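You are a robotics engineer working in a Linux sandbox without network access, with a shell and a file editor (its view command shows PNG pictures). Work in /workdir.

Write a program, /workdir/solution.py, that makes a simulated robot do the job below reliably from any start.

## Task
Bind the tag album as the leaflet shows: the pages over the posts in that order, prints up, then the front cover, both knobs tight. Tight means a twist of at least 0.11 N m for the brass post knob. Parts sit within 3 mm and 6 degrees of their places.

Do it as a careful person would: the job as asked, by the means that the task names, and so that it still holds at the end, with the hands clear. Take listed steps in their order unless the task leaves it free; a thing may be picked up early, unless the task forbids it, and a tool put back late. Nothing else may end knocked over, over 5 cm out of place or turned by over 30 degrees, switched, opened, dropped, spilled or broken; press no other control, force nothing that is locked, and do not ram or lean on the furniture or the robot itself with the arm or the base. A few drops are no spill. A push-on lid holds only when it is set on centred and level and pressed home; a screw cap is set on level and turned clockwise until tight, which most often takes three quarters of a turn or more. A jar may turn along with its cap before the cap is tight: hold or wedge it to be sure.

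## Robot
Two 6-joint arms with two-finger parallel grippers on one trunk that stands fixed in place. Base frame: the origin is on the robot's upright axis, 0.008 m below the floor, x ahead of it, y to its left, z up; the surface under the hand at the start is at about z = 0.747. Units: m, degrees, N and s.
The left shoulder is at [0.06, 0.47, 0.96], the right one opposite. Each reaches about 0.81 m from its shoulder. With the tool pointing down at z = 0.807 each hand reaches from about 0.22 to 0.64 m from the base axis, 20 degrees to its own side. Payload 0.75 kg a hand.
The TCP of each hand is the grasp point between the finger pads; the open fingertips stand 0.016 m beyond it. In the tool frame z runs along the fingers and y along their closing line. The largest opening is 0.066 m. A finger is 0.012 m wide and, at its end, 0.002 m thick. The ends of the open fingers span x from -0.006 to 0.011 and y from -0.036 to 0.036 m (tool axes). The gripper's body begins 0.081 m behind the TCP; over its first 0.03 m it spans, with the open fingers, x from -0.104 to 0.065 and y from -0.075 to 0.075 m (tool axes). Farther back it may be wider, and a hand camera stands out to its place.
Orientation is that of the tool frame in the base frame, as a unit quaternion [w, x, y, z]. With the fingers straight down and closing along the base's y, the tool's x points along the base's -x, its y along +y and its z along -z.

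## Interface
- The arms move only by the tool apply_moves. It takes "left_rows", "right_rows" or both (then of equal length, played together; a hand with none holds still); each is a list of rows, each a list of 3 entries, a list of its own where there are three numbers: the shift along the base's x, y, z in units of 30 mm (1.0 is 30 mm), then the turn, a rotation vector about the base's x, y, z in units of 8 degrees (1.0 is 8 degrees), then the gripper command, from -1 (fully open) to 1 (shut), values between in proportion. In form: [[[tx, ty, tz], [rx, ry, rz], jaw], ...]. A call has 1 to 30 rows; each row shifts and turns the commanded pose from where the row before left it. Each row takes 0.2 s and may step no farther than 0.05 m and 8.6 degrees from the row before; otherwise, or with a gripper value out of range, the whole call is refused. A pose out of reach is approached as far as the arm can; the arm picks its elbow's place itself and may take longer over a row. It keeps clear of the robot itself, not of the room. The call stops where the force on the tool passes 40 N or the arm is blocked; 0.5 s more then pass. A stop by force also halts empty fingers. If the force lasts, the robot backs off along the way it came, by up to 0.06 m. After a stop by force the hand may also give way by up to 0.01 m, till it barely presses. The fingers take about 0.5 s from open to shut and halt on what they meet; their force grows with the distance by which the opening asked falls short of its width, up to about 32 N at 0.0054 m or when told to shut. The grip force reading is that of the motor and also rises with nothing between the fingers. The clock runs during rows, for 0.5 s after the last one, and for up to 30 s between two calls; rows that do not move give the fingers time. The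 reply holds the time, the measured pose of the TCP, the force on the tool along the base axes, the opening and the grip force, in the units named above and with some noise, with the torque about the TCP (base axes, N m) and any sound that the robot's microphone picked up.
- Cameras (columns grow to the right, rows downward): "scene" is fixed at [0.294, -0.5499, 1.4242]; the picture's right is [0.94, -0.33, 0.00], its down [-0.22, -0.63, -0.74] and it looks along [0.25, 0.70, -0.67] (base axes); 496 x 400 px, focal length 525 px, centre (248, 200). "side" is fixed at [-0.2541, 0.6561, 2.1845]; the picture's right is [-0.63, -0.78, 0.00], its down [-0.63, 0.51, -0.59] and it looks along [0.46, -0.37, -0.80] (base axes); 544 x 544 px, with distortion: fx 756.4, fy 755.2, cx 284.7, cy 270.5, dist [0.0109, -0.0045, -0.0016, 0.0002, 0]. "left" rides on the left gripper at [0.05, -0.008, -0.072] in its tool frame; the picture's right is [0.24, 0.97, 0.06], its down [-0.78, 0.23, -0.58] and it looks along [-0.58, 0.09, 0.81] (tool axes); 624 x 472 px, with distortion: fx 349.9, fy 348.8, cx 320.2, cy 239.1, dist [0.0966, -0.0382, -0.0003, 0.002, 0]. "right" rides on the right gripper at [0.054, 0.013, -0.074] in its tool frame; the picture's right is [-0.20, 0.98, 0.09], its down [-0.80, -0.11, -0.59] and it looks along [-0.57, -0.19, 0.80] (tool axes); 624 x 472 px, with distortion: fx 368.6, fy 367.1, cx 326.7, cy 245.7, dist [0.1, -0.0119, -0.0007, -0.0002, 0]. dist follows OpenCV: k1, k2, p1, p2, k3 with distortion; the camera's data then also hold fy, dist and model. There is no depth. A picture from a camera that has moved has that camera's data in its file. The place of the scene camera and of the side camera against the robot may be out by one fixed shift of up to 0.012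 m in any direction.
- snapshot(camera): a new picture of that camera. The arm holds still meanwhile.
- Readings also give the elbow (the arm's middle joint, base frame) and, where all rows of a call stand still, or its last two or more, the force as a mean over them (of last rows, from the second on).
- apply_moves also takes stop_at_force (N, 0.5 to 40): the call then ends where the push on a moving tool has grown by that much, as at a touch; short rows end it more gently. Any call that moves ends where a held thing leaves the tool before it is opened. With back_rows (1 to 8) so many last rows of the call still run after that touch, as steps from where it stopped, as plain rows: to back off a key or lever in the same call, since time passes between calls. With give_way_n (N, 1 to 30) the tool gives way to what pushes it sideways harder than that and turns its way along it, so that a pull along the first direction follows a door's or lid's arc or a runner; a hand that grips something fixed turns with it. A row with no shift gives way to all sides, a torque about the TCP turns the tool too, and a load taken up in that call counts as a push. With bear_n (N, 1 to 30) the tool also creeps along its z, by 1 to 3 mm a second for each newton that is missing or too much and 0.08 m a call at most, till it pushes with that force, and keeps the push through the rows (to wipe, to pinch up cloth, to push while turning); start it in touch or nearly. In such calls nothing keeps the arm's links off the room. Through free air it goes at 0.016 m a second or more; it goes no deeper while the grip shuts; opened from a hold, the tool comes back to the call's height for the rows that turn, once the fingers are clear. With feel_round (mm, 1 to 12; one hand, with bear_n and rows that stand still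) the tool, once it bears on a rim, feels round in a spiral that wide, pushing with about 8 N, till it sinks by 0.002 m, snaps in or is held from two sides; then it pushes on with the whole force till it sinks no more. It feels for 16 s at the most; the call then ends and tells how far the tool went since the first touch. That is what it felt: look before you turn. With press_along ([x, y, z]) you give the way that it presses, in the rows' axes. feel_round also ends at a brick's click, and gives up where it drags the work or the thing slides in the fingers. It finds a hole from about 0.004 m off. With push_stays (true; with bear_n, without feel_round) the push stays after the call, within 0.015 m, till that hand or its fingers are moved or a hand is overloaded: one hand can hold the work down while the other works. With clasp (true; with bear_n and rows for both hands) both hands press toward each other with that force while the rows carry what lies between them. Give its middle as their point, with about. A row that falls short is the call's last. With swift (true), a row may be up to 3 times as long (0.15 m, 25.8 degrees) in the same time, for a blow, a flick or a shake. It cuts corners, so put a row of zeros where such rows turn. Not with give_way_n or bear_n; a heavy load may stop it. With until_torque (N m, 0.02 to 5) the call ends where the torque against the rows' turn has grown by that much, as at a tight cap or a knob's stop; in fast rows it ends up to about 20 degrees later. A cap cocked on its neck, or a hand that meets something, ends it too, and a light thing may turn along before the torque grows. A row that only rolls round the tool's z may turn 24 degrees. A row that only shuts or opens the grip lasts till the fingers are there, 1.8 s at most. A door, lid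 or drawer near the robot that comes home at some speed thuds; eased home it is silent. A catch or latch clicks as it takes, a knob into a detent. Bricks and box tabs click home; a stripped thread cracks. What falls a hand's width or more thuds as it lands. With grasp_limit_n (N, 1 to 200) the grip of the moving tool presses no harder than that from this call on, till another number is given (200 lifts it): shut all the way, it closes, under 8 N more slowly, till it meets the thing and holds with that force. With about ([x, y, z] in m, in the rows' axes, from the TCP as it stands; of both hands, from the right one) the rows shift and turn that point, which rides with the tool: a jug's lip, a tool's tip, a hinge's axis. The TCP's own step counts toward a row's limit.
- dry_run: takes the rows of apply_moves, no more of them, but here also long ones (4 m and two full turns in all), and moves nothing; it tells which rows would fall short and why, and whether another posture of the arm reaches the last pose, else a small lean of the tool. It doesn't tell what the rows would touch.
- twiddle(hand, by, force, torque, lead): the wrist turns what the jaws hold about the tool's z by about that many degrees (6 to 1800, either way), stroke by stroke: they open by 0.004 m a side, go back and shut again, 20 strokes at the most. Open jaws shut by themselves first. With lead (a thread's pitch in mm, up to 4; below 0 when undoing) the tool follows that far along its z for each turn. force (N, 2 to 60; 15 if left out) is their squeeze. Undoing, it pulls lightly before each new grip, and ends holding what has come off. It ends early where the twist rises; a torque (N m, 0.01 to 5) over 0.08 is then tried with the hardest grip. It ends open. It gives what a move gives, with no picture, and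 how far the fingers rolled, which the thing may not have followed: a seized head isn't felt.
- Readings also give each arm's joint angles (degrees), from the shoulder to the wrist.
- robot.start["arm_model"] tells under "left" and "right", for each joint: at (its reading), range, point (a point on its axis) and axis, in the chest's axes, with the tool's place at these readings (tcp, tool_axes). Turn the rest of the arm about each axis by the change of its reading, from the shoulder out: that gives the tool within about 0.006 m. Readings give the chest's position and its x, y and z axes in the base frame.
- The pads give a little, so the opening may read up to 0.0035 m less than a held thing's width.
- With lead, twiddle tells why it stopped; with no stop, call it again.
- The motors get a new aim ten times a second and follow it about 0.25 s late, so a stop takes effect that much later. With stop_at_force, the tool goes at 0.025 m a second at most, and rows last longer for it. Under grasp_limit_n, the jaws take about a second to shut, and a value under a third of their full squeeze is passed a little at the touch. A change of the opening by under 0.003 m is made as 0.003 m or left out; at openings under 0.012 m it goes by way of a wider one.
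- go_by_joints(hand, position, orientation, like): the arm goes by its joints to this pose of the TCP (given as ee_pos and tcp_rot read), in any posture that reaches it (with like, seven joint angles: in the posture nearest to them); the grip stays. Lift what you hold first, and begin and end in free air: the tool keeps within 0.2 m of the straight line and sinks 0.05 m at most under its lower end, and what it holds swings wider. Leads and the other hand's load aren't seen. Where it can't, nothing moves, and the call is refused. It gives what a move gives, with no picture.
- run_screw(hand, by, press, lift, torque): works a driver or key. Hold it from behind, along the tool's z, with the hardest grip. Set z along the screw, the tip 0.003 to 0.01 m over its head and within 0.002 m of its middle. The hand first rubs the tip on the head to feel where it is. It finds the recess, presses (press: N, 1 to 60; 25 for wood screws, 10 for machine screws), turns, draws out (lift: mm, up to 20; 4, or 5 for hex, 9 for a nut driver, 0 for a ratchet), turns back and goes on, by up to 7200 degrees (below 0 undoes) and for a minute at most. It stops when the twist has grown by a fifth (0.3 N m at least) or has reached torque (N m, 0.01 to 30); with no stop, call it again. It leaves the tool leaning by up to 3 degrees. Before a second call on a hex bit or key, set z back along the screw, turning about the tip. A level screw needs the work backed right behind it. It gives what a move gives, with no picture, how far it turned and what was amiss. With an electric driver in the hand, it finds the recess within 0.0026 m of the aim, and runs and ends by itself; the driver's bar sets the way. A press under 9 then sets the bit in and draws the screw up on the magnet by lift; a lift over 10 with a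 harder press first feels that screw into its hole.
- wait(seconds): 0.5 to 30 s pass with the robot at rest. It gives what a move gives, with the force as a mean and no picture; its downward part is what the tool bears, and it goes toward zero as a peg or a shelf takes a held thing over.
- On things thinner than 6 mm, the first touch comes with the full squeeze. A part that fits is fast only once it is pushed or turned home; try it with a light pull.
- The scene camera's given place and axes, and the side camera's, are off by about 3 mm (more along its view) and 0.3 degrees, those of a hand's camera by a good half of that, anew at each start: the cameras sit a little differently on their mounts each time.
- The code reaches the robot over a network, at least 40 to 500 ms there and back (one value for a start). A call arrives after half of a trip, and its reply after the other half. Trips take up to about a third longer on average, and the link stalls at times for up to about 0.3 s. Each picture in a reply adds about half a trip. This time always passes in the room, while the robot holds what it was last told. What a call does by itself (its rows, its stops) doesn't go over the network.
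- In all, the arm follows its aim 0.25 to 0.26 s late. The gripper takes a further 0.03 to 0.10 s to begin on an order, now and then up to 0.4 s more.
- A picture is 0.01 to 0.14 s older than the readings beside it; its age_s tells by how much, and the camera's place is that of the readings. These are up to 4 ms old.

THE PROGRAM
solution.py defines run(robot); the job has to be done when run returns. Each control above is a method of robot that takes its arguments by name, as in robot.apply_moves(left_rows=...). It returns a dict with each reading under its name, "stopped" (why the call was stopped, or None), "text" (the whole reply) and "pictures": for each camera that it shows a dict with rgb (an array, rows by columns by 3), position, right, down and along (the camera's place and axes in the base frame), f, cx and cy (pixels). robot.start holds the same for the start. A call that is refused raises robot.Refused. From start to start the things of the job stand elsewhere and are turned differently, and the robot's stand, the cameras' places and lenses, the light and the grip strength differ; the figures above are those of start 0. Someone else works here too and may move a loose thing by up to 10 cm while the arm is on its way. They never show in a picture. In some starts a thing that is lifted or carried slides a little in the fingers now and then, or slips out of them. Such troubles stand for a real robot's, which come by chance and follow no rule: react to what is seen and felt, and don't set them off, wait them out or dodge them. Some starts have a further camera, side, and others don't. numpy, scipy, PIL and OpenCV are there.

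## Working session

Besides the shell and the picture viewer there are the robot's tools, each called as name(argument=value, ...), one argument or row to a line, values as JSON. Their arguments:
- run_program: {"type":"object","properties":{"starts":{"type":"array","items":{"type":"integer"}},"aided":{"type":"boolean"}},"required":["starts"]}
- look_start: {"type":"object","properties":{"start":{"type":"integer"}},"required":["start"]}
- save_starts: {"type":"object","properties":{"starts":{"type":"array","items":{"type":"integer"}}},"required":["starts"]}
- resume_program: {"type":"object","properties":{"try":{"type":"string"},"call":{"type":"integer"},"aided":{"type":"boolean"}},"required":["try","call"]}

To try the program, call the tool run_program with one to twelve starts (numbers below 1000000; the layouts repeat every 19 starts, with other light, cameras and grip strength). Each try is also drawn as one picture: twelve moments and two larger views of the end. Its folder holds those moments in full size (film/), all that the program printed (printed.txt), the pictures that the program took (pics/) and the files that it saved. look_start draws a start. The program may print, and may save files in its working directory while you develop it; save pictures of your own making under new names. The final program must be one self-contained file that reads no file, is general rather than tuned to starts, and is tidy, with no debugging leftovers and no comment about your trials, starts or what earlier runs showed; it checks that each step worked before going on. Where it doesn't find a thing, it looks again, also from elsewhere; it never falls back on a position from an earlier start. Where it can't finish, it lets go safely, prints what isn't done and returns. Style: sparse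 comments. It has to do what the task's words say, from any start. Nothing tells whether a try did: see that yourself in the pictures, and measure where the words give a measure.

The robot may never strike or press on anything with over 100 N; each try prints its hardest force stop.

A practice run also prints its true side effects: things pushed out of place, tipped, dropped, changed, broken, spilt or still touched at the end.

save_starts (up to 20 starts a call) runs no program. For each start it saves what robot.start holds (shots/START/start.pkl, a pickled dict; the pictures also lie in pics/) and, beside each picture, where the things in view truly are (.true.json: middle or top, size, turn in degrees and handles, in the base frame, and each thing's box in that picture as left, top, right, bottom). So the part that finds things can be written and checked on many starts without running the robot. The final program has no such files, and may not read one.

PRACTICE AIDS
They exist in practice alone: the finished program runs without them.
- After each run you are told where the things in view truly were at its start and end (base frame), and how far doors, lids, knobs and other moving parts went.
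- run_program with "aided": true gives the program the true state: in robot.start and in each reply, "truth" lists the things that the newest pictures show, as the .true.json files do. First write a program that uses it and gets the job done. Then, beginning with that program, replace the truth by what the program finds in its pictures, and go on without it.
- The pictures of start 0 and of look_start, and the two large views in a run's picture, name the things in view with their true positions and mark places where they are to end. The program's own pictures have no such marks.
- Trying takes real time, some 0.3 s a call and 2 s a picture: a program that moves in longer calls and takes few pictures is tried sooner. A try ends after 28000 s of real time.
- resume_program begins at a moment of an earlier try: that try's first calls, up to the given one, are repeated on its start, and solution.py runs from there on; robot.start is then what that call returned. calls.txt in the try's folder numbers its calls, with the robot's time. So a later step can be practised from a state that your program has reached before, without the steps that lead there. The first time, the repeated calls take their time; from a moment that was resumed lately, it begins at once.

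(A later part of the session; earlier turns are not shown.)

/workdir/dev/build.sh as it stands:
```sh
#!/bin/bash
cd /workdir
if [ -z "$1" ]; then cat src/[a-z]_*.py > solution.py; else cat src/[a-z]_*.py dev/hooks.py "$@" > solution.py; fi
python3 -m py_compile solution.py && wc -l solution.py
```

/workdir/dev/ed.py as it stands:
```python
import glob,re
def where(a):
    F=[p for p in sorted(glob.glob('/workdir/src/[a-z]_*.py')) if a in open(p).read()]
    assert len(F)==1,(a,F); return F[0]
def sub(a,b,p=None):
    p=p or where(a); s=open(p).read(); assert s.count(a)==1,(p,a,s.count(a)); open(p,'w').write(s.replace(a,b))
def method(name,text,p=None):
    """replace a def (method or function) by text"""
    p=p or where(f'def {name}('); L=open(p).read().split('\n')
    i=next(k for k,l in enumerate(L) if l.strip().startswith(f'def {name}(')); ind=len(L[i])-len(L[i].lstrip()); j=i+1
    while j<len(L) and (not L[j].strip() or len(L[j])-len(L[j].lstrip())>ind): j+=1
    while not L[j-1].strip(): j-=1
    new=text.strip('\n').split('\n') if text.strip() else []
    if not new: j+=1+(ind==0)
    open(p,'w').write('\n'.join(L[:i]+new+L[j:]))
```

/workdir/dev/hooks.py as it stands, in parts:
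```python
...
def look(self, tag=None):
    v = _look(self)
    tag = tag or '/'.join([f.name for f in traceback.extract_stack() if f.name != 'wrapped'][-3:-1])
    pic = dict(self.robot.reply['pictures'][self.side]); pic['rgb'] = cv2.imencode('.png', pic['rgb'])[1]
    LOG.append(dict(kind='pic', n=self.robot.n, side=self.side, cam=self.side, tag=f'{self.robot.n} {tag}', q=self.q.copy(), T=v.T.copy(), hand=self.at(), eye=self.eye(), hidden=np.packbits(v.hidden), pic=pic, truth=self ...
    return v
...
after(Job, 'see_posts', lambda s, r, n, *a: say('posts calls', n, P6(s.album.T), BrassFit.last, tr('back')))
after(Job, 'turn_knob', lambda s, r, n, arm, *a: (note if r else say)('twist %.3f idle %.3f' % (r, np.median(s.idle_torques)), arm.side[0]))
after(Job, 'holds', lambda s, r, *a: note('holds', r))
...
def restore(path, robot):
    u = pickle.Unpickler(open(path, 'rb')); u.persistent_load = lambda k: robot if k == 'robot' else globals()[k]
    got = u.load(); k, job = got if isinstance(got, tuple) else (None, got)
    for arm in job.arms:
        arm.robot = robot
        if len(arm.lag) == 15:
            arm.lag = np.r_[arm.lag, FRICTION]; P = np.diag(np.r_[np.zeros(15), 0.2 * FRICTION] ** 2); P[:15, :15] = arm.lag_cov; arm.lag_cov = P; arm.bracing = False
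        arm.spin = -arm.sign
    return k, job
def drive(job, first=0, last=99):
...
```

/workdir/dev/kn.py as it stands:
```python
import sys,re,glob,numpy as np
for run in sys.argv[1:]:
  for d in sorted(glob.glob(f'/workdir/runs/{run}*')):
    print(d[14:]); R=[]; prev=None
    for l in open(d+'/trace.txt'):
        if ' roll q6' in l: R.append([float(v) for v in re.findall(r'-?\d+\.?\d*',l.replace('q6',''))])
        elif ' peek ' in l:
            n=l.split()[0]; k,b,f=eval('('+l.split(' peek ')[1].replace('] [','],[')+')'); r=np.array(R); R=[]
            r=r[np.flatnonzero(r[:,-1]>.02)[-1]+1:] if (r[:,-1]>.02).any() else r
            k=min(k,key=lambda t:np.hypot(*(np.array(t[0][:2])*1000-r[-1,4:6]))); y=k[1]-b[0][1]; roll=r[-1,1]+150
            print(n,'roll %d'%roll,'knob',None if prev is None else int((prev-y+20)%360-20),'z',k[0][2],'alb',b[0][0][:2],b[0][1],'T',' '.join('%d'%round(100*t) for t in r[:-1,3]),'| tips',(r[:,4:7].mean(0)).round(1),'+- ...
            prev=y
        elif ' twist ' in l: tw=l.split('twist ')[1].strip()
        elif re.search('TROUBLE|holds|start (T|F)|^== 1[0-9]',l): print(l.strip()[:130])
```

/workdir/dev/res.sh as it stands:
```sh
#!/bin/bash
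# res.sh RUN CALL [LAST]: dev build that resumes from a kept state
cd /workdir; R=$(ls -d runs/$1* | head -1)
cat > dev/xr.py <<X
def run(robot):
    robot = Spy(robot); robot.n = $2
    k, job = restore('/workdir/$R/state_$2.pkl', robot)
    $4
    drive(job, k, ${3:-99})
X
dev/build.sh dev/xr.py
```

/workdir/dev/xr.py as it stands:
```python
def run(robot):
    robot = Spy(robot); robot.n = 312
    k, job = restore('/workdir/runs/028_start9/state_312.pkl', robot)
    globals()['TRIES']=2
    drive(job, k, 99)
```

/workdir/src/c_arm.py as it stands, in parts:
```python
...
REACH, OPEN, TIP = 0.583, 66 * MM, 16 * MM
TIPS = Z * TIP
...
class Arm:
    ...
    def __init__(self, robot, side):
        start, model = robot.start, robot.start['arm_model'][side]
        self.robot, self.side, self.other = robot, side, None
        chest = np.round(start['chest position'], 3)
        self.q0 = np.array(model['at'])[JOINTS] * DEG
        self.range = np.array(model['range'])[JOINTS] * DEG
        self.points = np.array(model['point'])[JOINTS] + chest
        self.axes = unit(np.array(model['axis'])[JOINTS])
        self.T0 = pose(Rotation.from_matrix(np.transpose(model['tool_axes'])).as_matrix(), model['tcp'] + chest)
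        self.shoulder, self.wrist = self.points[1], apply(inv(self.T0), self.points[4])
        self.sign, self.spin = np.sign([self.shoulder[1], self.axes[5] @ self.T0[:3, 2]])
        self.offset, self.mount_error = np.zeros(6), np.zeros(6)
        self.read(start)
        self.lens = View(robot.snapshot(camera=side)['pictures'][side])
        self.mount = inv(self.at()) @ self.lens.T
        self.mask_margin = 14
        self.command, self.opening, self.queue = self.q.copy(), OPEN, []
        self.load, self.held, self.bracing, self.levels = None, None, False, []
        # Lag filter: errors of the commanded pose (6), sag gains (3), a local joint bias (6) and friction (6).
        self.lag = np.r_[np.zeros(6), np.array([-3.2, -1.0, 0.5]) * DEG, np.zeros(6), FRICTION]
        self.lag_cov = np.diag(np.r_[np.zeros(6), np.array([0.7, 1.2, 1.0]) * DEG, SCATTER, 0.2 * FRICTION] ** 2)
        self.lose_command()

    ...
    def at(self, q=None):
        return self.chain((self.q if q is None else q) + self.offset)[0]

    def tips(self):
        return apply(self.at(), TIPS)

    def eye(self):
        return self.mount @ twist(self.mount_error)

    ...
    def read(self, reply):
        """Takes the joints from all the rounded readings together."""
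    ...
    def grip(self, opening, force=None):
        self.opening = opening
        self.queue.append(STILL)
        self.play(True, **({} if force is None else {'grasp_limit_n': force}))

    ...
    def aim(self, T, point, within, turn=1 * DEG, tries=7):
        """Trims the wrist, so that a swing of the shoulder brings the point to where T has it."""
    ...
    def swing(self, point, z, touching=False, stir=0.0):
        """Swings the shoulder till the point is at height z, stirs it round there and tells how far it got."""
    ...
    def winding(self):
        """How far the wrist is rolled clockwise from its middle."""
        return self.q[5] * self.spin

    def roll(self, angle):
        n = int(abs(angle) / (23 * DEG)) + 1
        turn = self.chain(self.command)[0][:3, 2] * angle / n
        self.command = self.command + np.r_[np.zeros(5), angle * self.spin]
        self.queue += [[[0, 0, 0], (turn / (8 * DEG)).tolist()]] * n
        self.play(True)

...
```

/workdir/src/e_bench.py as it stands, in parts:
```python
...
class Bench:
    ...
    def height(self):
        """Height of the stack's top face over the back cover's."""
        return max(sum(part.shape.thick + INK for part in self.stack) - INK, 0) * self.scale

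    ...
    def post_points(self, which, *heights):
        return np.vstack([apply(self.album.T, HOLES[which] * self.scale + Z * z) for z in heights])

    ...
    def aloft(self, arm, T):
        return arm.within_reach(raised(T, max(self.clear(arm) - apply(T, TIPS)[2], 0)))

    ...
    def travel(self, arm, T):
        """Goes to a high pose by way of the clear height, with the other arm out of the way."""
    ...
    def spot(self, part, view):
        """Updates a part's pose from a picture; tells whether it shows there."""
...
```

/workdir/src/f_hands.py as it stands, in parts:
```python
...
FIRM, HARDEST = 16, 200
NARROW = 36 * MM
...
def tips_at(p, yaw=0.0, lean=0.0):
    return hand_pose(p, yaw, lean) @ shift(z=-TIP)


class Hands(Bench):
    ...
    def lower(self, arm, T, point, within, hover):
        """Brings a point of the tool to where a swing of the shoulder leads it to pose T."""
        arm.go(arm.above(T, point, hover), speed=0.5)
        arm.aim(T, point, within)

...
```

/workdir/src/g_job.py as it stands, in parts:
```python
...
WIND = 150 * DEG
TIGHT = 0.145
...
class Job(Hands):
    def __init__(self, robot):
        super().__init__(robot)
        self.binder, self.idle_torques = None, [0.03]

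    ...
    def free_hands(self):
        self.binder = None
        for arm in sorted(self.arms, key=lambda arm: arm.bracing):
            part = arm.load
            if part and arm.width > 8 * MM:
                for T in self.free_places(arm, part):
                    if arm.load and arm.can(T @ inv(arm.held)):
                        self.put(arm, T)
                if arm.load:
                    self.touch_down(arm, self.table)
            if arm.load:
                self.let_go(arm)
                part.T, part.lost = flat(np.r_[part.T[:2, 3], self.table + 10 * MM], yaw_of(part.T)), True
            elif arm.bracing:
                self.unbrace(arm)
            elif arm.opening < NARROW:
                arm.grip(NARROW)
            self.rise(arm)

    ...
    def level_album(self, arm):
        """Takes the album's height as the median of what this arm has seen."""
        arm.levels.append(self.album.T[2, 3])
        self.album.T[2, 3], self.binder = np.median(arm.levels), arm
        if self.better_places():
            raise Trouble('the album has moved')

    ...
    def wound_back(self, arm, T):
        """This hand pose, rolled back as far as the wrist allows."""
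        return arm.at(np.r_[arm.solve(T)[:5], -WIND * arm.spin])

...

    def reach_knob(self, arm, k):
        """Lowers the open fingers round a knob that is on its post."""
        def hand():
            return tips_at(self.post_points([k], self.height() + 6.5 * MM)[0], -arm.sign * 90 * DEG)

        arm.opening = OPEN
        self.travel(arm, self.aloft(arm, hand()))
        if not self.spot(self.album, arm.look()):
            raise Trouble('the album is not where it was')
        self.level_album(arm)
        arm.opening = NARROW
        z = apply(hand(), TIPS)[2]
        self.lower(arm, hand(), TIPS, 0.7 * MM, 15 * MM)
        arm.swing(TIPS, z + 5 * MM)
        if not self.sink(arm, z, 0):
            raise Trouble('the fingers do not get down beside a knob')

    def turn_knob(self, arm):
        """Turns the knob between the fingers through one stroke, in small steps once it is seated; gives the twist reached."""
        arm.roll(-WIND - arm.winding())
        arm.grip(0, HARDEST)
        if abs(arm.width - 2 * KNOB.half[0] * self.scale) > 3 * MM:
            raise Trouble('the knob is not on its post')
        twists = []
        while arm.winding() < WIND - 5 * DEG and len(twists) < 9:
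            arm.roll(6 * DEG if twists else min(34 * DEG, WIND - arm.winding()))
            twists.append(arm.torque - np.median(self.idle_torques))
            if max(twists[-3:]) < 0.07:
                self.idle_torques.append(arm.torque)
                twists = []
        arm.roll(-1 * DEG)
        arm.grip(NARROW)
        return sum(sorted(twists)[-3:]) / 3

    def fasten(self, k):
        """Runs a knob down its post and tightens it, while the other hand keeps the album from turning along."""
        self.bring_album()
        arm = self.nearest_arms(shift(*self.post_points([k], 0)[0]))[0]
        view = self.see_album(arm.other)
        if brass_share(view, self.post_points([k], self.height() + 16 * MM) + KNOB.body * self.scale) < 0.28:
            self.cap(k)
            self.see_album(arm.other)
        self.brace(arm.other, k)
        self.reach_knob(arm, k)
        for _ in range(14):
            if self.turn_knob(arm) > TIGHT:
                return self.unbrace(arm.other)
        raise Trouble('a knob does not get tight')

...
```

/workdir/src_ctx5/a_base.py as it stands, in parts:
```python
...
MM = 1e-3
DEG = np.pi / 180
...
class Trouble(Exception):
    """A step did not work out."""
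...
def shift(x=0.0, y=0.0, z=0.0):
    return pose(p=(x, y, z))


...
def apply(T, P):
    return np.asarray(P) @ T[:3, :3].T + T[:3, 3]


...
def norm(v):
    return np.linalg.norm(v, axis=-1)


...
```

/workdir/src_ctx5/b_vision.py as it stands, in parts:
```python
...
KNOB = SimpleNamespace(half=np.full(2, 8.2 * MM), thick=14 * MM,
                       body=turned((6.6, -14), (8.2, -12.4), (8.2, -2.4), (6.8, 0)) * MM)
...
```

View /workdir/v/a.png

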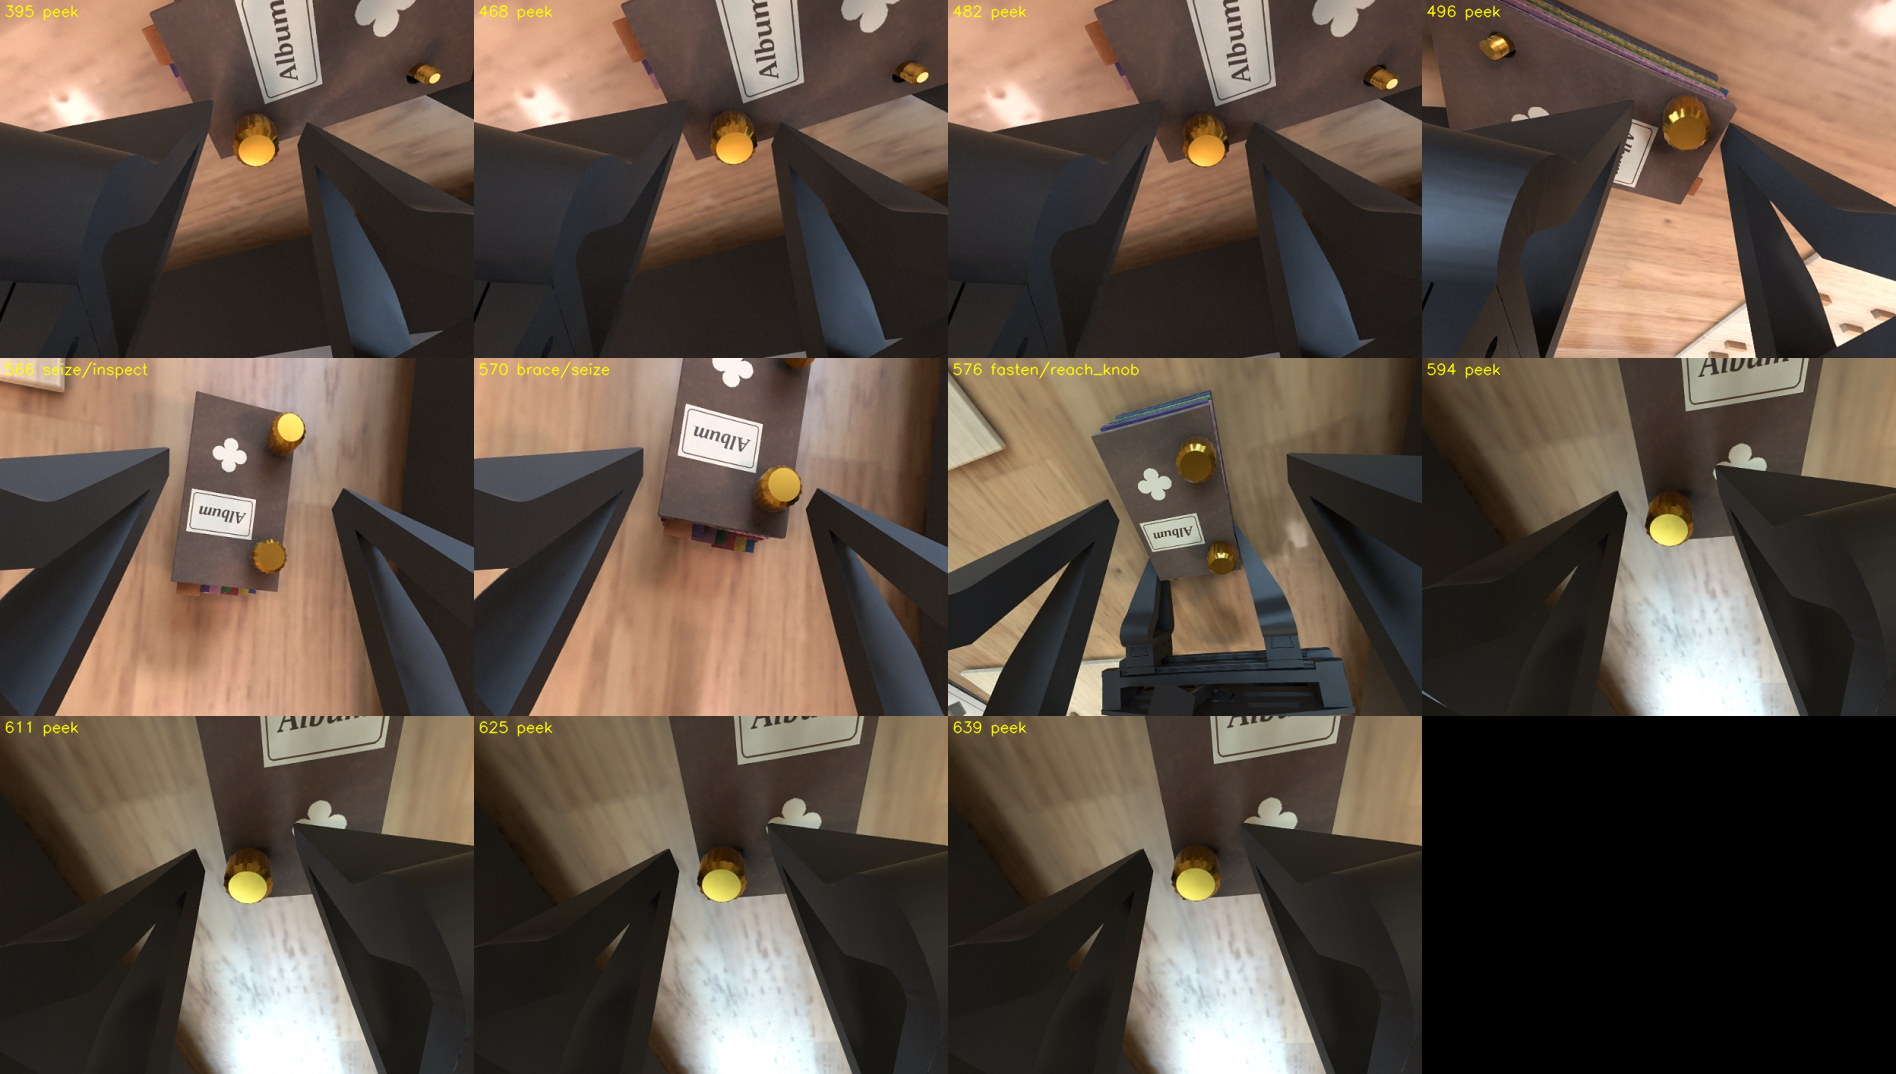

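```bash
cd /workdir && python3 - <<'E'
exec(open('/workdir/dev/ed.py').read())
method('reach_knob','''
    def reach_knob(self, arm, k):
        """Brings the open fingers over a knob that is on its post; gives the point where their tips belong."""
        def hand():
            return tips_at(self.post_points([k], self.height() + 6 * MM)[0], -arm.sign * 90 * DEG)

        arm.opening = OPEN
        self.travel(arm, self.aloft(arm, hand()))
        if not self.spot(self.album, arm.look()):
            raise Trouble('the album is not where it was')
        self.level_album(arm)
        arm.opening = NARROW
        self.lower(arm, hand(), TIPS, 1.5 * MM, 16 * MM)
        return apply(hand(), TIPS)

    def grip_knob(self, arm, centre):
        """Winds the wrist back and takes a new grip, centred and clear of the cover."""
        arm.roll(-WIND - arm.winding())
        for n in itertools.count():
            miss = centre - arm.tips()
            if norm(miss / [1, 1, 1.5]) < (1.1 + 0.2 * n) * MM:
                break
            if n == 6:
                raise Trouble('the fingers do not get round a knob')
            goal = shift(*miss) @ arm.at()
            arm.swing(TIPS, centre[2] + 13 * MM)
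            arm.aim(goal, TIPS, 0.6 * MM, 5 * DEG)
            arm.swing(TIPS, centre[2] + 5 * MM)
            arm.swing(TIPS, centre[2], True)
        arm.grip(0, HARDEST)
        if abs(arm.width - 2 * KNOB.half[0] * self.scale) > 3 * MM:
            raise Trouble('the knob is not on its post')
''')
method('turn_knob','''
    def turn_knob(self, arm, centre):
        """Makes one stroke, in small steps once the knob is seated; gives the twist and the centre that the hand circled."""
        twists, poses, best = [], [], 0
        while arm.winding() < WIND - 5 * DEG and len(twists) < 8 and best < TIGHT:
            arm.roll(5 * DEG if twists else min(22 * DEG, WIND - arm.winding()))
            twists.append(arm.torque - np.median(arm.idle_torques))
            best = max(best, sum(twists[-3:]) / 3)
            if max(twists[-3:]) < 0.07:
                arm.idle_torques.append(arm.torque)
                twists, poses = [], poses + [arm.at()]
        arm.roll(-1 * DEG)
        arm.grip(NARROW)
        if len(poses) > 7:
            rows = np.vstack([np.c_[np.eye(2), T[:2, :2]] for T in poses])
            circle = np.linalg.lstsq(rows, np.ravel([apply(T, TIPS)[:2] for T in poses]), rcond=None)[0]
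            centre = np.r_[circle[:2], centre[2]]
        return best, centre
''')
sub("""        self.reach_knob(arm, k)
        for _ in range(14):
            if self.turn_knob(arm) > TIGHT:
""","""        centre = self.reach_knob(arm, k)
        for _ in range(14):
            self.grip_knob(arm, centre)
            twist, centre = self.turn_knob(arm, centre)
            if twist >= TIGHT:
""")
sub("self.binder, self.idle_torques = None, [0.03]","self.binder = None")
sub("        self.load, self.held, self.bracing, self.levels = None, None, False, []\n","        self.load, self.held, self.bracing = None, None, False\n        self.levels, self.idle_torques = [], [0.03]\n")
s=open('dev/hooks.py').read()
s=s.replace("        arm.spin = -arm.sign\n","        arm.spin = -arm.sign; arm.__dict__.setdefault('idle_torques', [0.03])\n")
s=s.replace("(note if r else say)('twist %.3f idle %.3f' % (r, np.median(s.idle_torques)), arm.side[0])","(note if r[0] > 0.08 else say)('twist %.3f idle %.3f' % (r[0], np.median(arm.idle_torques)), arm.side[0], 'cover %.1f' % ((s.album.T[2, 3] + s.height()) / MM))")
open('dev/hooks.py','w').write(s)
E
dev/res.sh 028_start9 312 99 "globals()['TRIES']=3"
```

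```text
1851 solution.py
```

resume_program(
  try="028_start9",
  call=312,
  aided=true,
)

```text
start 9: the program ran to its end; ended at 1118 s after 387 calls; force stops 0; side effects: tj back is still touched; tj front is still touched; picture: runs/031_start9/film.png
truly, at the start (base frame, m): album back cover middle [0.509, 0.129, 0.77], turned -103.0 degrees; blue album page middle [0.44, 0.246, 0.764], turned -110.0 degrees; yellow album page middle [0.595, -0.088, 0.764], turned -77.0 degrees; red album page middle [0.588, 0.229, 0.764], turned 94.0 degrees; green album page middle [0.602, -0.19, 0.764], turned 115.0 degrees; pink album page middle [0.451, 0.336, 0.764], turned 84.0 degrees; purple album page middle [0.594, 0.335, 0.764], turned -96.0 degrees; orange album page middle [0.461, -0.091, 0.764], turned 91.0 degrees; album front cover middle [0.464, -0.2, 0.764], turned -106.0 degrees; brass post knob middle [0.607, -0.26, 0.761], turned -91.0 degrees; brass post knob middle [0.466, -0.275, 0.761], turned 106.0 degrees; cover board middle [0.533, -0.179, 0.754], turned -87.0 degrees; page board middle [0.514, 0.287, 0.754], turned -95.0 degrees
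truly, at the end (base frame, m): album back cover middle [0.284, 0.001, 0.77], turned -9.0 degrees; blue album page middle [0.284, 0.005, 0.753], turned -8.0 degrees; yellow album page middle [0.284, 0.005, 0.757], turned -8.0 degrees; red album page middle [0.285, 0.005, 0.762], turned -9.0 degrees; green album page middle [0.284, 0.004, 0.766], turned -9.0 degrees; pink album page middle [0.284, 0.005, 0.77], turned -9.0 degrees; purple album page middle [0.285, 0.004, 0.775], turned -10.0 degrees; orange album page middle [0.284, 0.005, 0.779], turned -10.0 degrees; album front cover middle [0.284, 0.001, 0.784], turned -9.0 degrees; brass post knob middle [0.607, -0.26, 0.761], turned -91.0 degrees; brass post knob middle [0.27, 0.034, 0.795], turned 155.0 degrees; cover board middle [0.533, -0.179, 0.754], turned -87.0 degrees; page board middle [0.514, 0.287, 0.754], turned -95.0 degrees
marks [312] clock 1118.2
522 TROUBLE the fingers do not get round a knob ['attempt', 'fasten', 'grip_knob']
586 TROUBLE the fingers do not get round a knob ['attempt', 'fasten', 'grip_knob']
657 twist 0.097 idle 0.036 l cover 786.2
699 TROUBLE the fingers do not get round a knob ['attempt', 'fasten', 'grip_knob']
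699 GAVE UP the fingers do not get round a knob
```

```bash
cd /workdir; python3 dev/kn.py 031
```

```text
031_start9
== 10 screwing the first knob on call 312 clock 523.0
356 start True 4 depth 4.4
398 roll 300 knob None z 0.797 alb [0.285, 0.0] -6.0 T -1 6 7 -1 4 7 3 5 8 6 8 7 2 7 | tips [270.3  34.4 790.7] +- [0.2 0.2 0.5] w 15.7 0.017 idle 0.059 l cover 785.8
429 roll 300 knob 295 z 0.796 alb [0.285, 0.0] -6.0 T 0 0 2 4 6 5 3 -3 2 3 -1 -1 2 4 | tips [270.4  34.4 791.9] +- [0.3 0.2 0.8] w 15.7 0.006 idle 0.034 l cover 785.8
448 roll 300 knob 298 z 0.796 alb [0.285, 0.0] -6.0 T 0 9 6 7 4 4 8 6 -1 -2 0 4 0 4 | tips [270.7  34.4 789.2] +- [0.3 0.3 0.7] w 15.7 0.020 idle 0.038 l cover 785.8
467 roll 300 knob 289 z 0.795 alb [0.286, 0.0] -6.0 T 1 3 6 4 4 4 8 -2 4 -2 -1 0 2 2 | tips [270.6  34.4 789.3] +- [0.4 0.5 1.2] w 15.4 0.013 idle 0.038 l cover 785.8
522 TROUBLE the fingers do not get round a knob ['attempt', 'fasten', 'grip_knob']
586 TROUBLE the fingers do not get round a knob ['attempt', 'fasten', 'grip_knob']
658 roll 139 knob 124 z 0.795 alb [0.285, 0.0] -9.0 T 0 4 1 12 10 13 12 15 10 14 12 | tips [270.   35.9 791.9] +- [0.8 0.8 1. ] w 15.7 0.097 idle 0.036 l cover 786.2
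699 TROUBLE the fingers do not get round a knob ['attempt', 'fasten', 'grip_knob']
```

```bash
cd /workdir; grep -v peek runs/031_start9/trace.txt | awk '$1>=368 && $1<=700' | grep -vE "roll q6 -?[0-9]{1,2} " | cut -c1-110 | sed -n '1,135p'
```

```text
   368 swing miss -0.3 z 783.0 True
   370 swing miss 0.4 z 748.3 True
   373 spot left the back cover [285.84   2.69 750.32] yaw -5.7 tilt 0.0 [([0.285, 0.0, 0.77], -6.0, 0)]
   374 aim calls 0 [ 0.3  -1.25  0.2 ]
   375 roll q6 -149 lag -0.76 T -0.03 [271.55  32.18 808.78] -3.3 0.0357
   376 swing miss 0.4 z 805.2
   378 aim calls 2 [ 0.51 -0.14  0.11]
   379 swing miss 0.0 z 796.8
   380 swing miss -0.8 z 791.0 True
   382 roll q6 -127 lag 0.30 T -0.01 [270.17  34.59 791.08] 2.1 0.0157
   383 roll q6 -105 lag 0.34 T 0.06 [270.32  34.55 790.89] 1.9 0.0157
   393 roll q6 114 lag 0.81 T 0.07 [270.11  34.26 790.58] 1.9 0.0157
   394 roll q6 137 lag 0.37 T 0.02 [270.3   34.39 790.58] 1.2 0.0157
   395 roll q6 150 lag 0.59 T 0.07 [270.36  34.41 790.35] 11.4 0.0157
   396 roll q6 150 lag -0.74 T -0.03 [270.43  34.37 790.13] 11.2 0.0157
   397 twist 0.017 idle 0.059 l cover 785.8
   399 roll q6 -149 lag -1.11 T 0.01 [269.13  34.19 789.98] 1.1 0.0357
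   400 swing miss 0.5 z 805.3
   401 aim calls 1 [0.49 0.09 0.53]
   402 swing miss -1.5 z 795.3
   403 swing miss 0.5 z 792.3 True
   404 swing miss 1.1 z 805.9
   409 aim calls 5 [-0.28  0.32  0.84]
   410 swing miss 0.5 z 797.3
   411 swing miss 1.2 z 793.0 True
   413 roll q6 -125 lag 0.40 T 0.00 [270.19  34.2  792.74] 2.3 0.0157
   414 roll q6 -103 lag 0.31 T -0.00 [270.04  34.26 792.72] 1.8 0.0157
   424 roll q6 117 lag 0.50 T -0.01 [270.64  34.21 791.42] 6.5 0.0157
   425 roll q6 139 lag 0.32 T 0.02 [270.45  34.3  791.22] 7.2 0.0161
   426 roll q6 150 lag 0.02 T 0.04 [270.5   34.31 791.28] 2.7 0.0161
   427 roll q6 150 lag -0.77 T 0.01 [270.59  34.33 791.21] 9.5 0.0161
   428 twist 0.006 idle 0.034 l cover 785.8
   430 roll q6 -149 lag -1.49 T 0.02 [270.69  33.8  790.74] 1.4 0.036
   432 roll q6 -129 lag -0.06 T -0.00 [270.57  34.05 789.79] 1.5 0.0157
   433 roll q6 -107 lag 0.54 T 0.09 [270.35  34.2  789.78] 0.0 0.0157
   443 roll q6 113 lag 0.64 T 0.04 [270.93  34.42 788.45] 5.6 0.0157
   444 roll q6 136 lag -0.15 T 0.00 [270.85  34.27 788.4 ] 1.0 0.0157
   445 roll q6 150 lag 0.08 T 0.04 [270.83  34.26 788.49] -0.4 0.0161
   446 roll q6 150 lag -1.07 T -0.05 [270.8   34.25 788.49] -0.3 0.0161
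   447 twist 0.020 idle 0.038 l cover 785.8
   449 roll q6 -149 lag -2.02 T -0.02 [270.54  33.86 790.59] 0.9 0.036
   451 roll q6 -128 lag -0.32 T 0.01 [270.56  33.82 790.67] -0.1 0.0161
   452 roll q6 -107 lag 0.10 T 0.03 [270.38  34.1  790.58] -0.1 0.0157
   462 roll q6 113 lag 0.12 T -0.00 [270.58  34.43 788.3 ] 9.3 0.0157
   463 roll q6 135 lag -0.11 T 0.02 [270.61  34.43 788.24] 1.6 0.0157
   464 roll q6 151 lag -0.93 T 0.02 [270.76  34.39 788.36] 0.1 0.0157
   465 roll q6 150 lag -1.25 T -0.03 [270.58  34.46 788.31] 0.9 0.0157
   466 twist 0.013 idle 0.038 l cover 785.8
   468 roll q6 -149 lag -2.36 T -0.00 [270.21  34.52 787.66] 0.5 0.0357
   469 swing miss -1.3 z 803.5
   471 aim calls 2 [ 0.63 -0.02  0.98]
   472 swing miss -0.3 z 796.5
   473 swing miss -0.3 z 791.5 True
   474 swing miss 0.8 z 805.6
   481 aim calls 7 [-2.88 -1.55  0.32]
   482 swing miss -0.8 z 796.0
   483 swing miss 0.7 z 792.5 True
   484 swing miss 2.1 z 806.9
   491 aim calls 7 [-1.67 -1.01  0.44]
   492 swing miss -1.4 z 795.4
   493 swing miss 1.0 z 792.8 True
   494 swing miss -1.6 z 803.2
   501 aim calls 7 [-1.9  -0.87  1.82]
   502 swing miss 1.3 z 798.1
   503 swing miss 2.3 z 794.1 True
   504 swing miss -0.1 z 804.7
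   510 aim calls 6 [-0.76 -0.55 -0.29]
   511 swing miss -0.7 z 796.1
   512 swing miss 3.5 z 795.3 True
   513 swing miss 1.6 z 806.4
   520 aim calls 7 [-0.73 -0.58  1.8 ]
   521 swing miss 0.7 z 797.5
   522 swing miss 4.9 z 796.7 True
522 TROUBLE the fingers do not get round a knob ['attempt', 'fasten', 'grip_knob']
   529 spot right the back cover [285.56  -1.21 750.09] yaw -6.6 tilt 0.0 [([0.285, 0.0, 0.77], -6.0, 0)]
   531 spot right the back cover [286.29  -2.58 750.13] yaw -6.7 tilt 0.0 [([0.285, 0.0, 0.77], -6.0, 0)]
   533 aim calls 0 [-0.65  0.85  0.15]
   534 spot right the back cover [286.36  -2.71 750.16] yaw -6.6 tilt 0.0 [([0.285, 0.0, 0.77], -6.0, 0)]
   535 swing miss -0.5 z 783.2 True
   537 swing miss -1.2 z 746.9 True
   540 spot left the back cover [284.31   2.44 750.69] yaw -8.2 tilt 0.0 [([0.284, 0.0, 0.77], -7.0, 0)]
   541 aim calls 0 [-0.82 -1.03  0.14]
   542 roll q6 -147 lag -1.79 T -0.06 [272.12  30.33 812.23] -2.1 0.0357
   543 swing miss -2.5 z 802.5
   546 aim calls 3 [-0.47  0.21  1.97]
   547 swing miss -0.5 z 796.5
   548 swing miss -1.3 z 790.6 True
   549 swing miss -0.9 z 804.1
   556 aim calls 7 [-0.68 -0.94  3.09]
   557 swing miss -0.3 z 796.7
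   558 swing miss -0.7 z 791.3 True
   559 swing miss -0.3 z 804.6
   566 aim calls 7 [-2.09  1.14  2.44]
   567 swing miss -0.3 z 796.7
   568 swing miss 0.2 z 792.2 True
   569 swing miss 0.4 z 805.4
   575 aim calls 6 [-0.27 -0.16  1.63]
   576 swing miss -0.4 z 796.5
   577 swing miss 1.7 z 793.7 True
   578 swing miss 1.4 z 806.4
   580 aim calls 2 [-0.41  0.04  1.  ]
   581 swing miss -0.4 z 796.6
   582 swing miss 2.0 z 793.9 True
   583 swing miss 0.4 z 805.4
   584 aim calls 1 [-0.27  0.35  0.5 ]
   585 swing miss 0.1 z 797.1
   586 swing miss 2.1 z 794.1 True
586 TROUBLE the fingers do not get round a knob ['attempt', 'fasten', 'grip_knob']
   593 spot right the back cover [283.61  -0.42 749.98] yaw -8.3 tilt 0.0 [([0.284, 0.0, 0.77], -7.0, 0)]
   595 spot right the back cover [284.76  -1.97 750.19] yaw -8.4 tilt 0.0 [([0.284, 0.0, 0.77], -7.0, 0)]
   597 aim calls 0 [ 1.13  0.08 -0.16]
   598 spot right the back cover [284.53  -2.28 749.95] yaw -8.3 tilt 0.0 [([0.284, 0.0, 0.77], -7.0, 0)]
   599 swing miss 0.3 z 783.7 True
   601 swing miss 0.3 z 748.3 True
   604 spot left the back cover [283.38   3.02 750.91] yaw -9.4 tilt 0.0 [([0.283, 0.001, 0.77], -8.0, 0)]
   605 aim calls 0 [-0.05 -0.82  0.01]
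   606 roll q6 -147 lag -1.94 T -0.04 [271.97  32.26 804.12] 0.2 0.0357
   607 swing miss 1.9 z 807.1
   614 aim calls 7 [-2.06  0.21  0.27]
   615 swing miss -0.1 z 797.1
   616 swing miss -0.6 z 791.5 True
   617 swing miss -0.1 z 805.0
   623 aim calls 6 [-0.2   0.75  1.15]
   624 swing miss -0.9 z 796.3
   625 swing miss 2.4 z 794.5 True
   626 swing miss 2.8 z 808.0
   633 aim calls 7 [-0.83  0.77  1.39]
   634 swing miss -0.3 z 796.9
   635 swing miss 1.7 z 793.8 True
   636 swing miss 1.7 z 806.9
   637 aim calls 1 [-0.35  0.12  0.11]
   638 swing miss 1.2 z 798.4
   639 swing miss 1.0 z 793.2 True
   640 swing miss 0.7 z 805.9
   641 aim calls 1 [ 0.09 -0.42  0.53]
```

```bash
cd /workdir && python3 - <<'E'
import pickle,numpy as np
np.set_printoptions(precision=2,suppress=True,linewidth=220); D=np.pi/180
L=pickle.load(open('runs/031_start9/log.pkl','rb'))
for e in L:
    if e['kind']=='learn' and e['side']=='left' and (e['n']<412 or 468<e['n']<502):
        print(e['n'],'dq',(e['q']-e['before'])/D,'way',e['way'].astype(int),'c-q',(e['command']-e['q'])/D,'fr',e['lag'][15:]/D,'b',e['lag'][12:15]/D)
E
grep -v peek runs/031_start9/trace.txt | awk '$1>=641 && $1<=665' | cut -c1-110
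```

```text
372 dq [ 39.2   33.3  -35.77  -0.11   2.57 -50.93] way [ 1  1 -1  0  1 -1] c-q [ 0.28 -0.09 -1.15  0.09  0.45 -0.28] fr [0.18 1.27 0.4  0.15 0.22 0.16] b [ 0.   -0.07 -0.09]
374 dq [-0.   -0.68  3.04  0.11 -4.46 -0.28] way [ 0 -1  1  1 -1 -1] c-q [ 0.08 -2.44 -0.55  0.2   0.09 -0.04] fr [0.18 1.33 0.42 0.15 0.23 0.16] b [ 0.    0.14 -0.07]
376 dq [ 0.    0.43 -0.01 -0.01 -0.04 -0.  ] way [0 1 0 0 0 0] c-q [ 0.05 -0.06 -0.73  0.03  0.25  0.03] fr [0.18 1.21 0.38 0.15 0.21 0.16] b [0.03 0.21 0.03]
377 dq [-0.01  0.02  0.   -0.29 -0.41  0.02] way [ 0  0  0 -1 -1  0] c-q [ 0.06 -1.31 -0.73  0.02 -0.23  0.01] fr [0.18 1.22 0.38 0.15 0.21 0.16] b [0.03 0.2  0.03]
378 dq [ 0.01  0.    0.02  0.28 -0.15 -0.12] way [ 0  0  0  1 -1  0] c-q [ 0.03 -1.32 -0.72  0.13 -0.18  0.14] fr [0.18 1.22 0.38 0.14 0.22 0.16] b [0.09 0.11 0.02]
379 dq [-0.02  0.93  0.07  0.11 -0.28 -0.06] way [0 1 0 0 0 0] c-q [ 0.06 -0.07 -0.75 -0.06  0.37  0.09] fr [0.18 1.22 0.38 0.14 0.22 0.16] b [0.05 0.09 0.03]
400 dq [-0.01 -1.74 -0.12  0.47  0.21 -0.48] way [ 0 -1  0  0  0  0] c-q [ 0.05 -2.56 -0.55 -0.42 -0.13  0.51] fr [0.18 1.23 0.38 0.14 0.22 0.16] b [0.05 0.08 0.02]
401 dq [-0.06  0.01 -0.02 -0.46  0.09 -0.12] way [ 0  0  0 -1  0  0] c-q [ 0.1  -1.34 -0.62 -0.41 -0.02  0.14] fr [0.18 1.23 0.38 0.14 0.22 0.16] b [0.04 0.07 0.03]
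402 dq [-0.06  1.2  -0.06  0.42  0.1  -0.36] way [0 1 0 0 0 0] c-q [ 0.1  -0.33 -0.56 -0.51 -0.03  0.39] fr [0.18 1.23 0.38 0.15 0.22 0.16] b [-0.1   0.07  0.03]
404 dq [ 0.   -1.54 -0.11  0.07  0.07 -0.09] way [ 0 -1  0  0  0  0] c-q [ 0.03 -2.56 -0.49 -0.16 -0.01  0.12] fr [0.18 1.2  0.38 0.15 0.22 0.16] b [-0.09  0.06  0.03]
405 dq [-0.18  0.    0.02 -0.42  0.47 -0.25] way [ 0  0  0 -1  1  0] c-q [ 0.21 -1.41 -0.6  -0.49 -0.09  0.28] fr [0.18 1.19 0.38 0.15 0.22 0.16] b [-0.08  0.05  0.03]
406 dq [-0.17 -0.02  0.02  0.1  -0.32 -0.43] way [ 0  0  0  1 -1  0] c-q [ 0.2  -1.39 -0.59  0.1  -0.39  0.46] fr [0.18 1.19 0.38 0.16 0.2  0.16] b [-0.2  -0.13  0.03]
407 dq [-0.01  0.   -0.01  0.8  -0.29 -0.42] way [0 0 0 1 0 0] c-q [ 0.04 -1.42 -0.55 -0.19  0.15  0.45] fr [0.18 1.19 0.38 0.17 0.21 0.16] b [-0.14 -0.15  0.03]
408 dq [-0.07  0.02 -0.11 -0.02 -0.12 -0.27] way [ 0  0  0 -1  1  0] c-q [ 0.1  -1.44 -0.44 -0.52  0.42  0.31] fr [0.18 1.19 0.38 0.16 0.21 0.16] b [-0.2  -0.14  0.04]
409 dq [-0.02 -0.02 -0.    0.07  0.39 -0.15] way [0 0 0 0 1 0] c-q [ 0.05 -1.41 -0.54 -0.31  0.33  0.19] fr [0.18 1.19 0.38 0.17 0.22 0.16] b [-0.24 -0.01  0.04]
410 dq [-0.01  1.08  0.   -0.    0.15 -0.02] way [0 1 0 0 0 0] c-q [ 0.04 -0.18 -0.53 -0.23 -0.12  0.06] fr [0.18 1.19 0.38 0.17 0.23 0.16] b [-0.23  0.03  0.04]
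469 dq [-0.55 -1.65 -0.37  1.27  0.64 -1.65] way [ 0 -1  0  0  0  0] c-q [ 0.57 -2.98 -0.15 -1.49 -0.61  1.69] fr [0.18 1.2  0.38 0.17 0.23 0.16] b [-0.22  0.02  0.04]
470 dq [-0.38 -0.04 -0.15  1.09  0.86 -1.11] way [0 0 0 0 1 0] c-q [ 0.41 -1.53 -0.34 -1.29 -0.42  1.16] fr [0.18 1.25 0.38 0.17 0.23 0.16] b [-0.2   0.01  0.06]
471 dq [-0.37 -0.01 -0.53  1.02  0.41 -1.09] way [ 0  0  0  0 -1  0] c-q [ 0.4  -1.56  0.05 -1.21 -1.33  1.15] fr [0.18 1.25 0.38 0.17 0.21 0.16] b [-0.19 -0.29  0.07]
472 dq [-0.35  1.38 -0.03  1.18 -0.33 -1.3 ] way [0 1 0 0 0 0] c-q [ 0.39 -0.42 -0.43 -1.37 -0.28  1.38] fr [0.18 1.25 0.38 0.17 0.27 0.16] b [-0.19 -0.61  0.08]
474 dq [-0.4  -1.48 -0.21  1.26  0.22 -1.38] way [ 0 -1  0  0  0  0] c-q [ 0.43 -2.93 -0.24 -1.44 -0.75  1.47] fr [0.18 1.24 0.38 0.17 0.27 0.16] b [-0.18 -0.53  0.09]
475 dq [-0.27 -0.   -0.21  0.    1.01 -0.68] way [ 0  0  0 -1  1  0] c-q [ 0.3  -1.64 -0.23 -1.27 -0.71  0.78] fr [0.18 1.25 0.38 0.17 0.27 0.16] b [-0.18 -0.48  0.1 ]
476 dq [-0.27 -0.   -0.19  0.17 -0.23 -1.13] way [ 0  0  0 -1 -1  0] c-q [ 0.31 -1.62 -0.24 -1.31 -0.88  1.24] fr [0.18 1.25 0.38 0.19 0.25 0.16] b [-0.69 -0.7   0.1 ]
477 dq [-0.27  0.02 -0.41  0.7   0.4  -1.2 ] way [0 0 0 1 1 0] c-q [ 0.31 -1.63 -0.01 -1.1  -0.39  1.31] fr [0.18 1.25 0.38 0.2  0.25 0.16] b [-0.83 -0.65  0.11]
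478 dq [-0.18 -0.01 -0.49  0.36  0.8  -0.93] way [0 0 0 1 1 0] c-q [ 0.22 -1.6   0.08 -1.   -0.56  1.05] fr [0.18 1.25 0.38 0.17 0.24 0.16] b [-0.96 -0.61  0.12]
479 dq [-0.26 -0.02 -0.3   0.25  0.6   2.03] way [0 0 0 1 1 1] c-q [ 0.3  -1.59 -0.1  -0.88 -0.53  1.32] fr [0.18 1.25 0.38 0.15 0.24 0.16] b [-0.98 -0.65  0.13]
480 dq [-0.32  0.   -0.2   0.86  0.38 -0.28] way [0 0 0 1 1 0] c-q [ 0.35 -1.58 -0.2  -1.07 -0.47  0.97] fr [0.18 1.25 0.38 0.15 0.23 0.21] b [-0.92 -0.66  0.69]
481 dq [-0.37  0.01 -0.28  0.38  0.65 -0.51] way [0 0 0 1 1 0] c-q [ 0.41 -1.57 -0.12 -0.75 -0.75  1.15] fr [0.18 1.25 0.38 0.14 0.23 0.21] b [-0.98 -0.65  0.64]
482 dq [-0.3   2.59 -0.13  0.32  0.07 -0.66] way [0 1 0 0 0 0] c-q [ 0.34 -0.51 -0.25 -1.23 -0.8   1.26] fr [0.18 1.25 0.38 0.14 0.23 0.21] b [-0.91 -0.73  0.6 ]
484 dq [-0.46 -1.51 -0.3   0.46  0.27 -0.9 ] way [ 0 -1  0  0  0  0] c-q [ 0.5  -2.84 -0.08 -1.25 -0.9   1.43] fr [0.18 1.23 0.38 0.14 0.23 0.21] b [-0.79 -0.64  0.53]
485 dq [-0.37 -0.01  0.01  2.45  1.08 -0.58] way [0 0 0 1 1 0] c-q [ 0.42 -1.63 -0.39 -0.65 -0.64  1.07] fr [0.18 1.22 0.38 0.14 0.23 0.21] b [-0.72 -0.58  0.49]
486 dq [-0.39 -0.01 -0.01  1.21 -0.13 -0.68] way [ 0  0  0  1 -1  0] c-q [ 0.43 -1.61 -0.37 -0.9  -1.05  1.11] fr [0.18 1.22 0.38 0.14 0.22 0.21] b [-0.71 -0.68  0.43]
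487 dq [-0.24  0.02 -0.08  0.66  0.01 -0.42] way [0 0 0 1 0 0] c-q [ 0.29 -1.63 -0.3  -0.68 -0.72  0.83] fr [0.18 1.22 0.38 0.14 0.23 0.21] b [-0.81 -0.71  0.41]
488 dq [-0.26 -0.01 -0.15  0.9   0.25 -0.75] way [0 0 0 1 1 0] c-q [ 0.31 -1.6  -0.23 -0.95 -0.46  1.14] fr [0.18 1.22 0.38 0.14 0.23 0.21] b [-0.78 -0.66  0.39]
489 dq [-0.19 -0.   -0.46  0.39  0.69 -0.44] way [0 0 0 1 1 0] c-q [ 0.23 -1.59  0.09 -0.79 -0.86  0.81] fr [0.18 1.22 0.38 0.13 0.23 0.21] b [-0.85 -0.65  0.37]
490 dq [-0.27 -0.01 -0.36  0.45 -0.06 -0.72] way [0 0 0 1 1 0] c-q [ 0.32 -1.59 -0.01 -0.84 -0.28  1.07] fr [0.18 1.22 0.38 0.13 0.22 0.21] b [-0.83 -0.77  0.35]
491 dq [-0.37  0.   -0.17  0.78  1.12 -0.77] way [0 0 0 1 1 0] c-q [ 0.42 -1.59 -0.19 -1.03 -0.66  1.11] fr [0.18 1.22 0.38 0.13 0.22 0.21] b [-0.84 -0.65  0.34]
492 dq [-0.25  2.9  -0.1  -0.08 -0.09 -0.41] way [0 1 0 0 0 0] c-q [ 0.3  -0.57 -0.25 -0.82 -0.61  0.73] fr [0.18 1.22 0.38 0.12 0.22 0.21] b [-0.9  -0.69  0.32]
494 dq [-0.22 -1.19 -0.11 -0.01  0.06 -0.43] way [ 0 -1  0  0  0  0] c-q [ 0.27 -3.12 -0.24 -0.77 -0.66  0.71] fr [0.18 1.19 0.38 0.12 0.22 0.21] b [-0.78 -0.6   0.28]
495 dq [-0.27 -0.   -0.08  2.42  1.18 -0.8 ] way [0 0 0 1 1 0] c-q [ 0.32 -1.77 -0.28 -0.83 -0.6   1.07] fr [0.18 1.24 0.38 0.12 0.22 0.21] b [-0.72 -0.55  0.27]
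496 dq [-0.19 -0.    0.01  0.59 -0.45 -0.89] way [ 0  0  0  1 -1  0] c-q [ 0.23 -1.74 -0.37 -0.79 -0.65  1.14] fr [0.18 1.24 0.38 0.12 0.22 0.21] b [-0.79 -0.64  0.24]
497 dq [-0.21  0.01 -0.18  0.41  0.37 -0.6 ] way [0 0 0 1 1 0] c-q [ 0.25 -1.74 -0.18 -0.75 -0.37  0.84] fr [0.18 1.24 0.38 0.12 0.21 0.21] b [-0.8  -0.53  0.24]
498 dq [-0.28 -0.   -0.07  0.53  0.26 -0.8 ] way [0 0 0 1 1 0] c-q [ 0.32 -1.71 -0.29 -0.79 -0.28  1.03] fr [0.18 1.24 0.38 0.12 0.2  0.21] b [-0.79 -0.52  0.23]
499 dq [-0.25  0.   -0.16  0.47  0.47 -0.46] way [0 0 0 1 1 0] c-q [ 0.29 -1.7  -0.2  -0.58 -0.46  0.69] fr [0.18 1.24 0.38 0.11 0.2  0.21] b [-0.79 -0.48  0.23]
500 dq [-0.41 -0.02 -0.09  0.57  0.52 -0.77] way [0 0 0 1 1 0] c-q [ 0.46 -1.67 -0.27 -0.49 -0.67  1.  ] fr [0.18 1.24 0.38 0.11 0.2  0.21] b [-0.73 -0.51  0.22]
501 dq [-0.26  0.03 -0.17  1.16  0.12 -0.49] way [0 0 0 1 0 0] c-q [ 0.31 -1.7  -0.19 -0.58 -0.73  0.71] fr [0.18 1.24 0.38 0.11 0.2  0.21] b [-0.65 -0.6   0.22]
   641 aim calls 1 [ 0.09 -0.42  0.53]
   642 swing miss 1.7 z 798.8
   643 swing miss -0.1 z 792.1 True
   645 roll q6 -111 lag 0.45 T 0.00 [269.69  34.73 792.64] 2.3 0.0171
   646 roll q6 -89 lag 0.36 T 0.04 [269.27  35.17 793.02] 5.5 0.0164
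   647 roll q6 -67 lag 0.95 T 0.01 [269.28  35.57 792.68] 4.9 0.0157
   648 roll q6 -45 lag 1.13 T 0.12 [269.5   35.96 792.3 ] 2.9 0.0157
   649 roll q6 -40 lag 1.16 T 0.10 [269.69  35.98 791.96] 2.8 0.0157
   650 roll q6 -36 lag 1.33 T 0.13 [269.68  36.03 791.91] 1.5 0.0157
   651 roll q6 -31 lag 1.24 T 0.12 [269.87  36.02 791.72] 3.0 0.0157
   652 roll q6 -26 lag 1.67 T 0.15 [270.12  36.24 791.51] 4.5 0.0157
   653 roll q6 -21 lag 1.24 T 0.10 [270.49  36.28 791.3 ] 9.8 0.0161
   654 roll q6 -15 lag 1.16 T 0.14 [270.65  36.3  791.24] 6.9 0.0164
   655 roll q6 -11 lag 1.42 T 0.12 [270.76  36.22 791.27] 5.0 0.0164
   656 roll q6 -11 lag 0.35 T 0.02 [270.88  36.2  791.1 ] 10.1 0.0164
657 twist 0.097 idle 0.036 l cover 786.2
   659 roll q6 -148 lag -1.68 T -0.16 [271.78  29.26 791.22] 6.8 0.036
   660 swing miss 0.5 z 805.7
   662 aim calls 2 [-0.41 -0.46  0.87]
   663 swing miss -0.4 z 796.8
   664 swing miss 1.3 z 793.5 True
   665 swing miss 1.3 z 806.4
```

```bash
cd /workdir && python3 - <<'E'
exec(open('/workdir/dev/ed.py').read())
sub("n = int(abs(angle) / (23 * DEG)) + 1","n = int(abs(angle) / (8.4 * DEG)) + 1")
sub("min(22 * DEG, WIND - arm.winding())","min(25 * DEG, WIND - arm.winding())")
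sub("""            goal = shift(*miss) @ arm.at()
            arm.swing(TIPS, centre[2] + 13 * MM)
            arm.aim(goal, TIPS, 0.6 * MM, 5 * DEG)
""","""            self.lower(arm, self.wound_back(arm, tips_at(centre)), TIPS, 0.6 * MM, 15 * MM)
""")
E
dev/res.sh 028_start9 312 10 "globals()['TRIES']=1"
```

```text
1849 solution.py
```

resume_program(
  try="028_start9",
  call=312,
  aided=true,
)

```text
start 9: the program ran to its end; ended at 970 s after 280 calls; force stops 0; side effects: none; picture: runs/032_start9/film.png
truly, at the start (base frame, m): album back cover middle [0.509, 0.129, 0.77], turned -103.0 degrees; blue album page middle [0.44, 0.246, 0.764], turned -110.0 degrees; yellow album page middle [0.595, -0.088, 0.764], turned -77.0 degrees; red album page middle [0.588, 0.229, 0.764], turned 94.0 degrees; green album page middle [0.602, -0.19, 0.764], turned 115.0 degrees; pink album page middle [0.451, 0.336, 0.764], turned 84.0 degrees; purple album page middle [0.594, 0.335, 0.764], turned -96.0 degrees; orange album page middle [0.461, -0.091, 0.764], turned 91.0 degrees; album front cover middle [0.464, -0.2, 0.764], turned -106.0 degrees; brass post knob middle [0.607, -0.26, 0.761], turned -91.0 degrees; brass post knob middle [0.466, -0.275, 0.761], turned 106.0 degrees; cover board middle [0.533, -0.179, 0.754], turned -87.0 degrees; page board middle [0.514, 0.287, 0.754], turned -95.0 degrees
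truly, at the end (base frame, m): album back cover middle [0.291, 0.003, 0.77], turned 2.0 degrees; blue album page middle [0.29, 0.008, 0.753], turned 3.0 degrees; yellow album page middle [0.29, 0.008, 0.757], turned 3.0 degrees; red album page middle [0.29, 0.009, 0.762], turned 4.0 degrees; green album page middle [0.29, 0.008, 0.766], turned 3.0 degrees; pink album page middle [0.29, 0.008, 0.77], turned 3.0 degrees; purple album page middle [0.29, 0.007, 0.775], turned 4.0 degrees; orange album page middle [0.29, 0.009, 0.779], turned 4.0 degrees; album front cover middle [0.29, 0.004, 0.784], turned 3.0 degrees; brass post knob middle [0.607, -0.26, 0.761], turned -91.0 degrees; brass post knob middle [0.271, 0.033, 0.793], turned -177.0 degrees; page board middle [0.514, 0.287, 0.754], turned -95.0 degrees; cover board middle [0.533, -0.179, 0.754], turned -87.0 degrees
marks [312] clock 970.2
368 holds True
587 twist 0.147 idle 0.025 l cover 787.3
592 DONE
```

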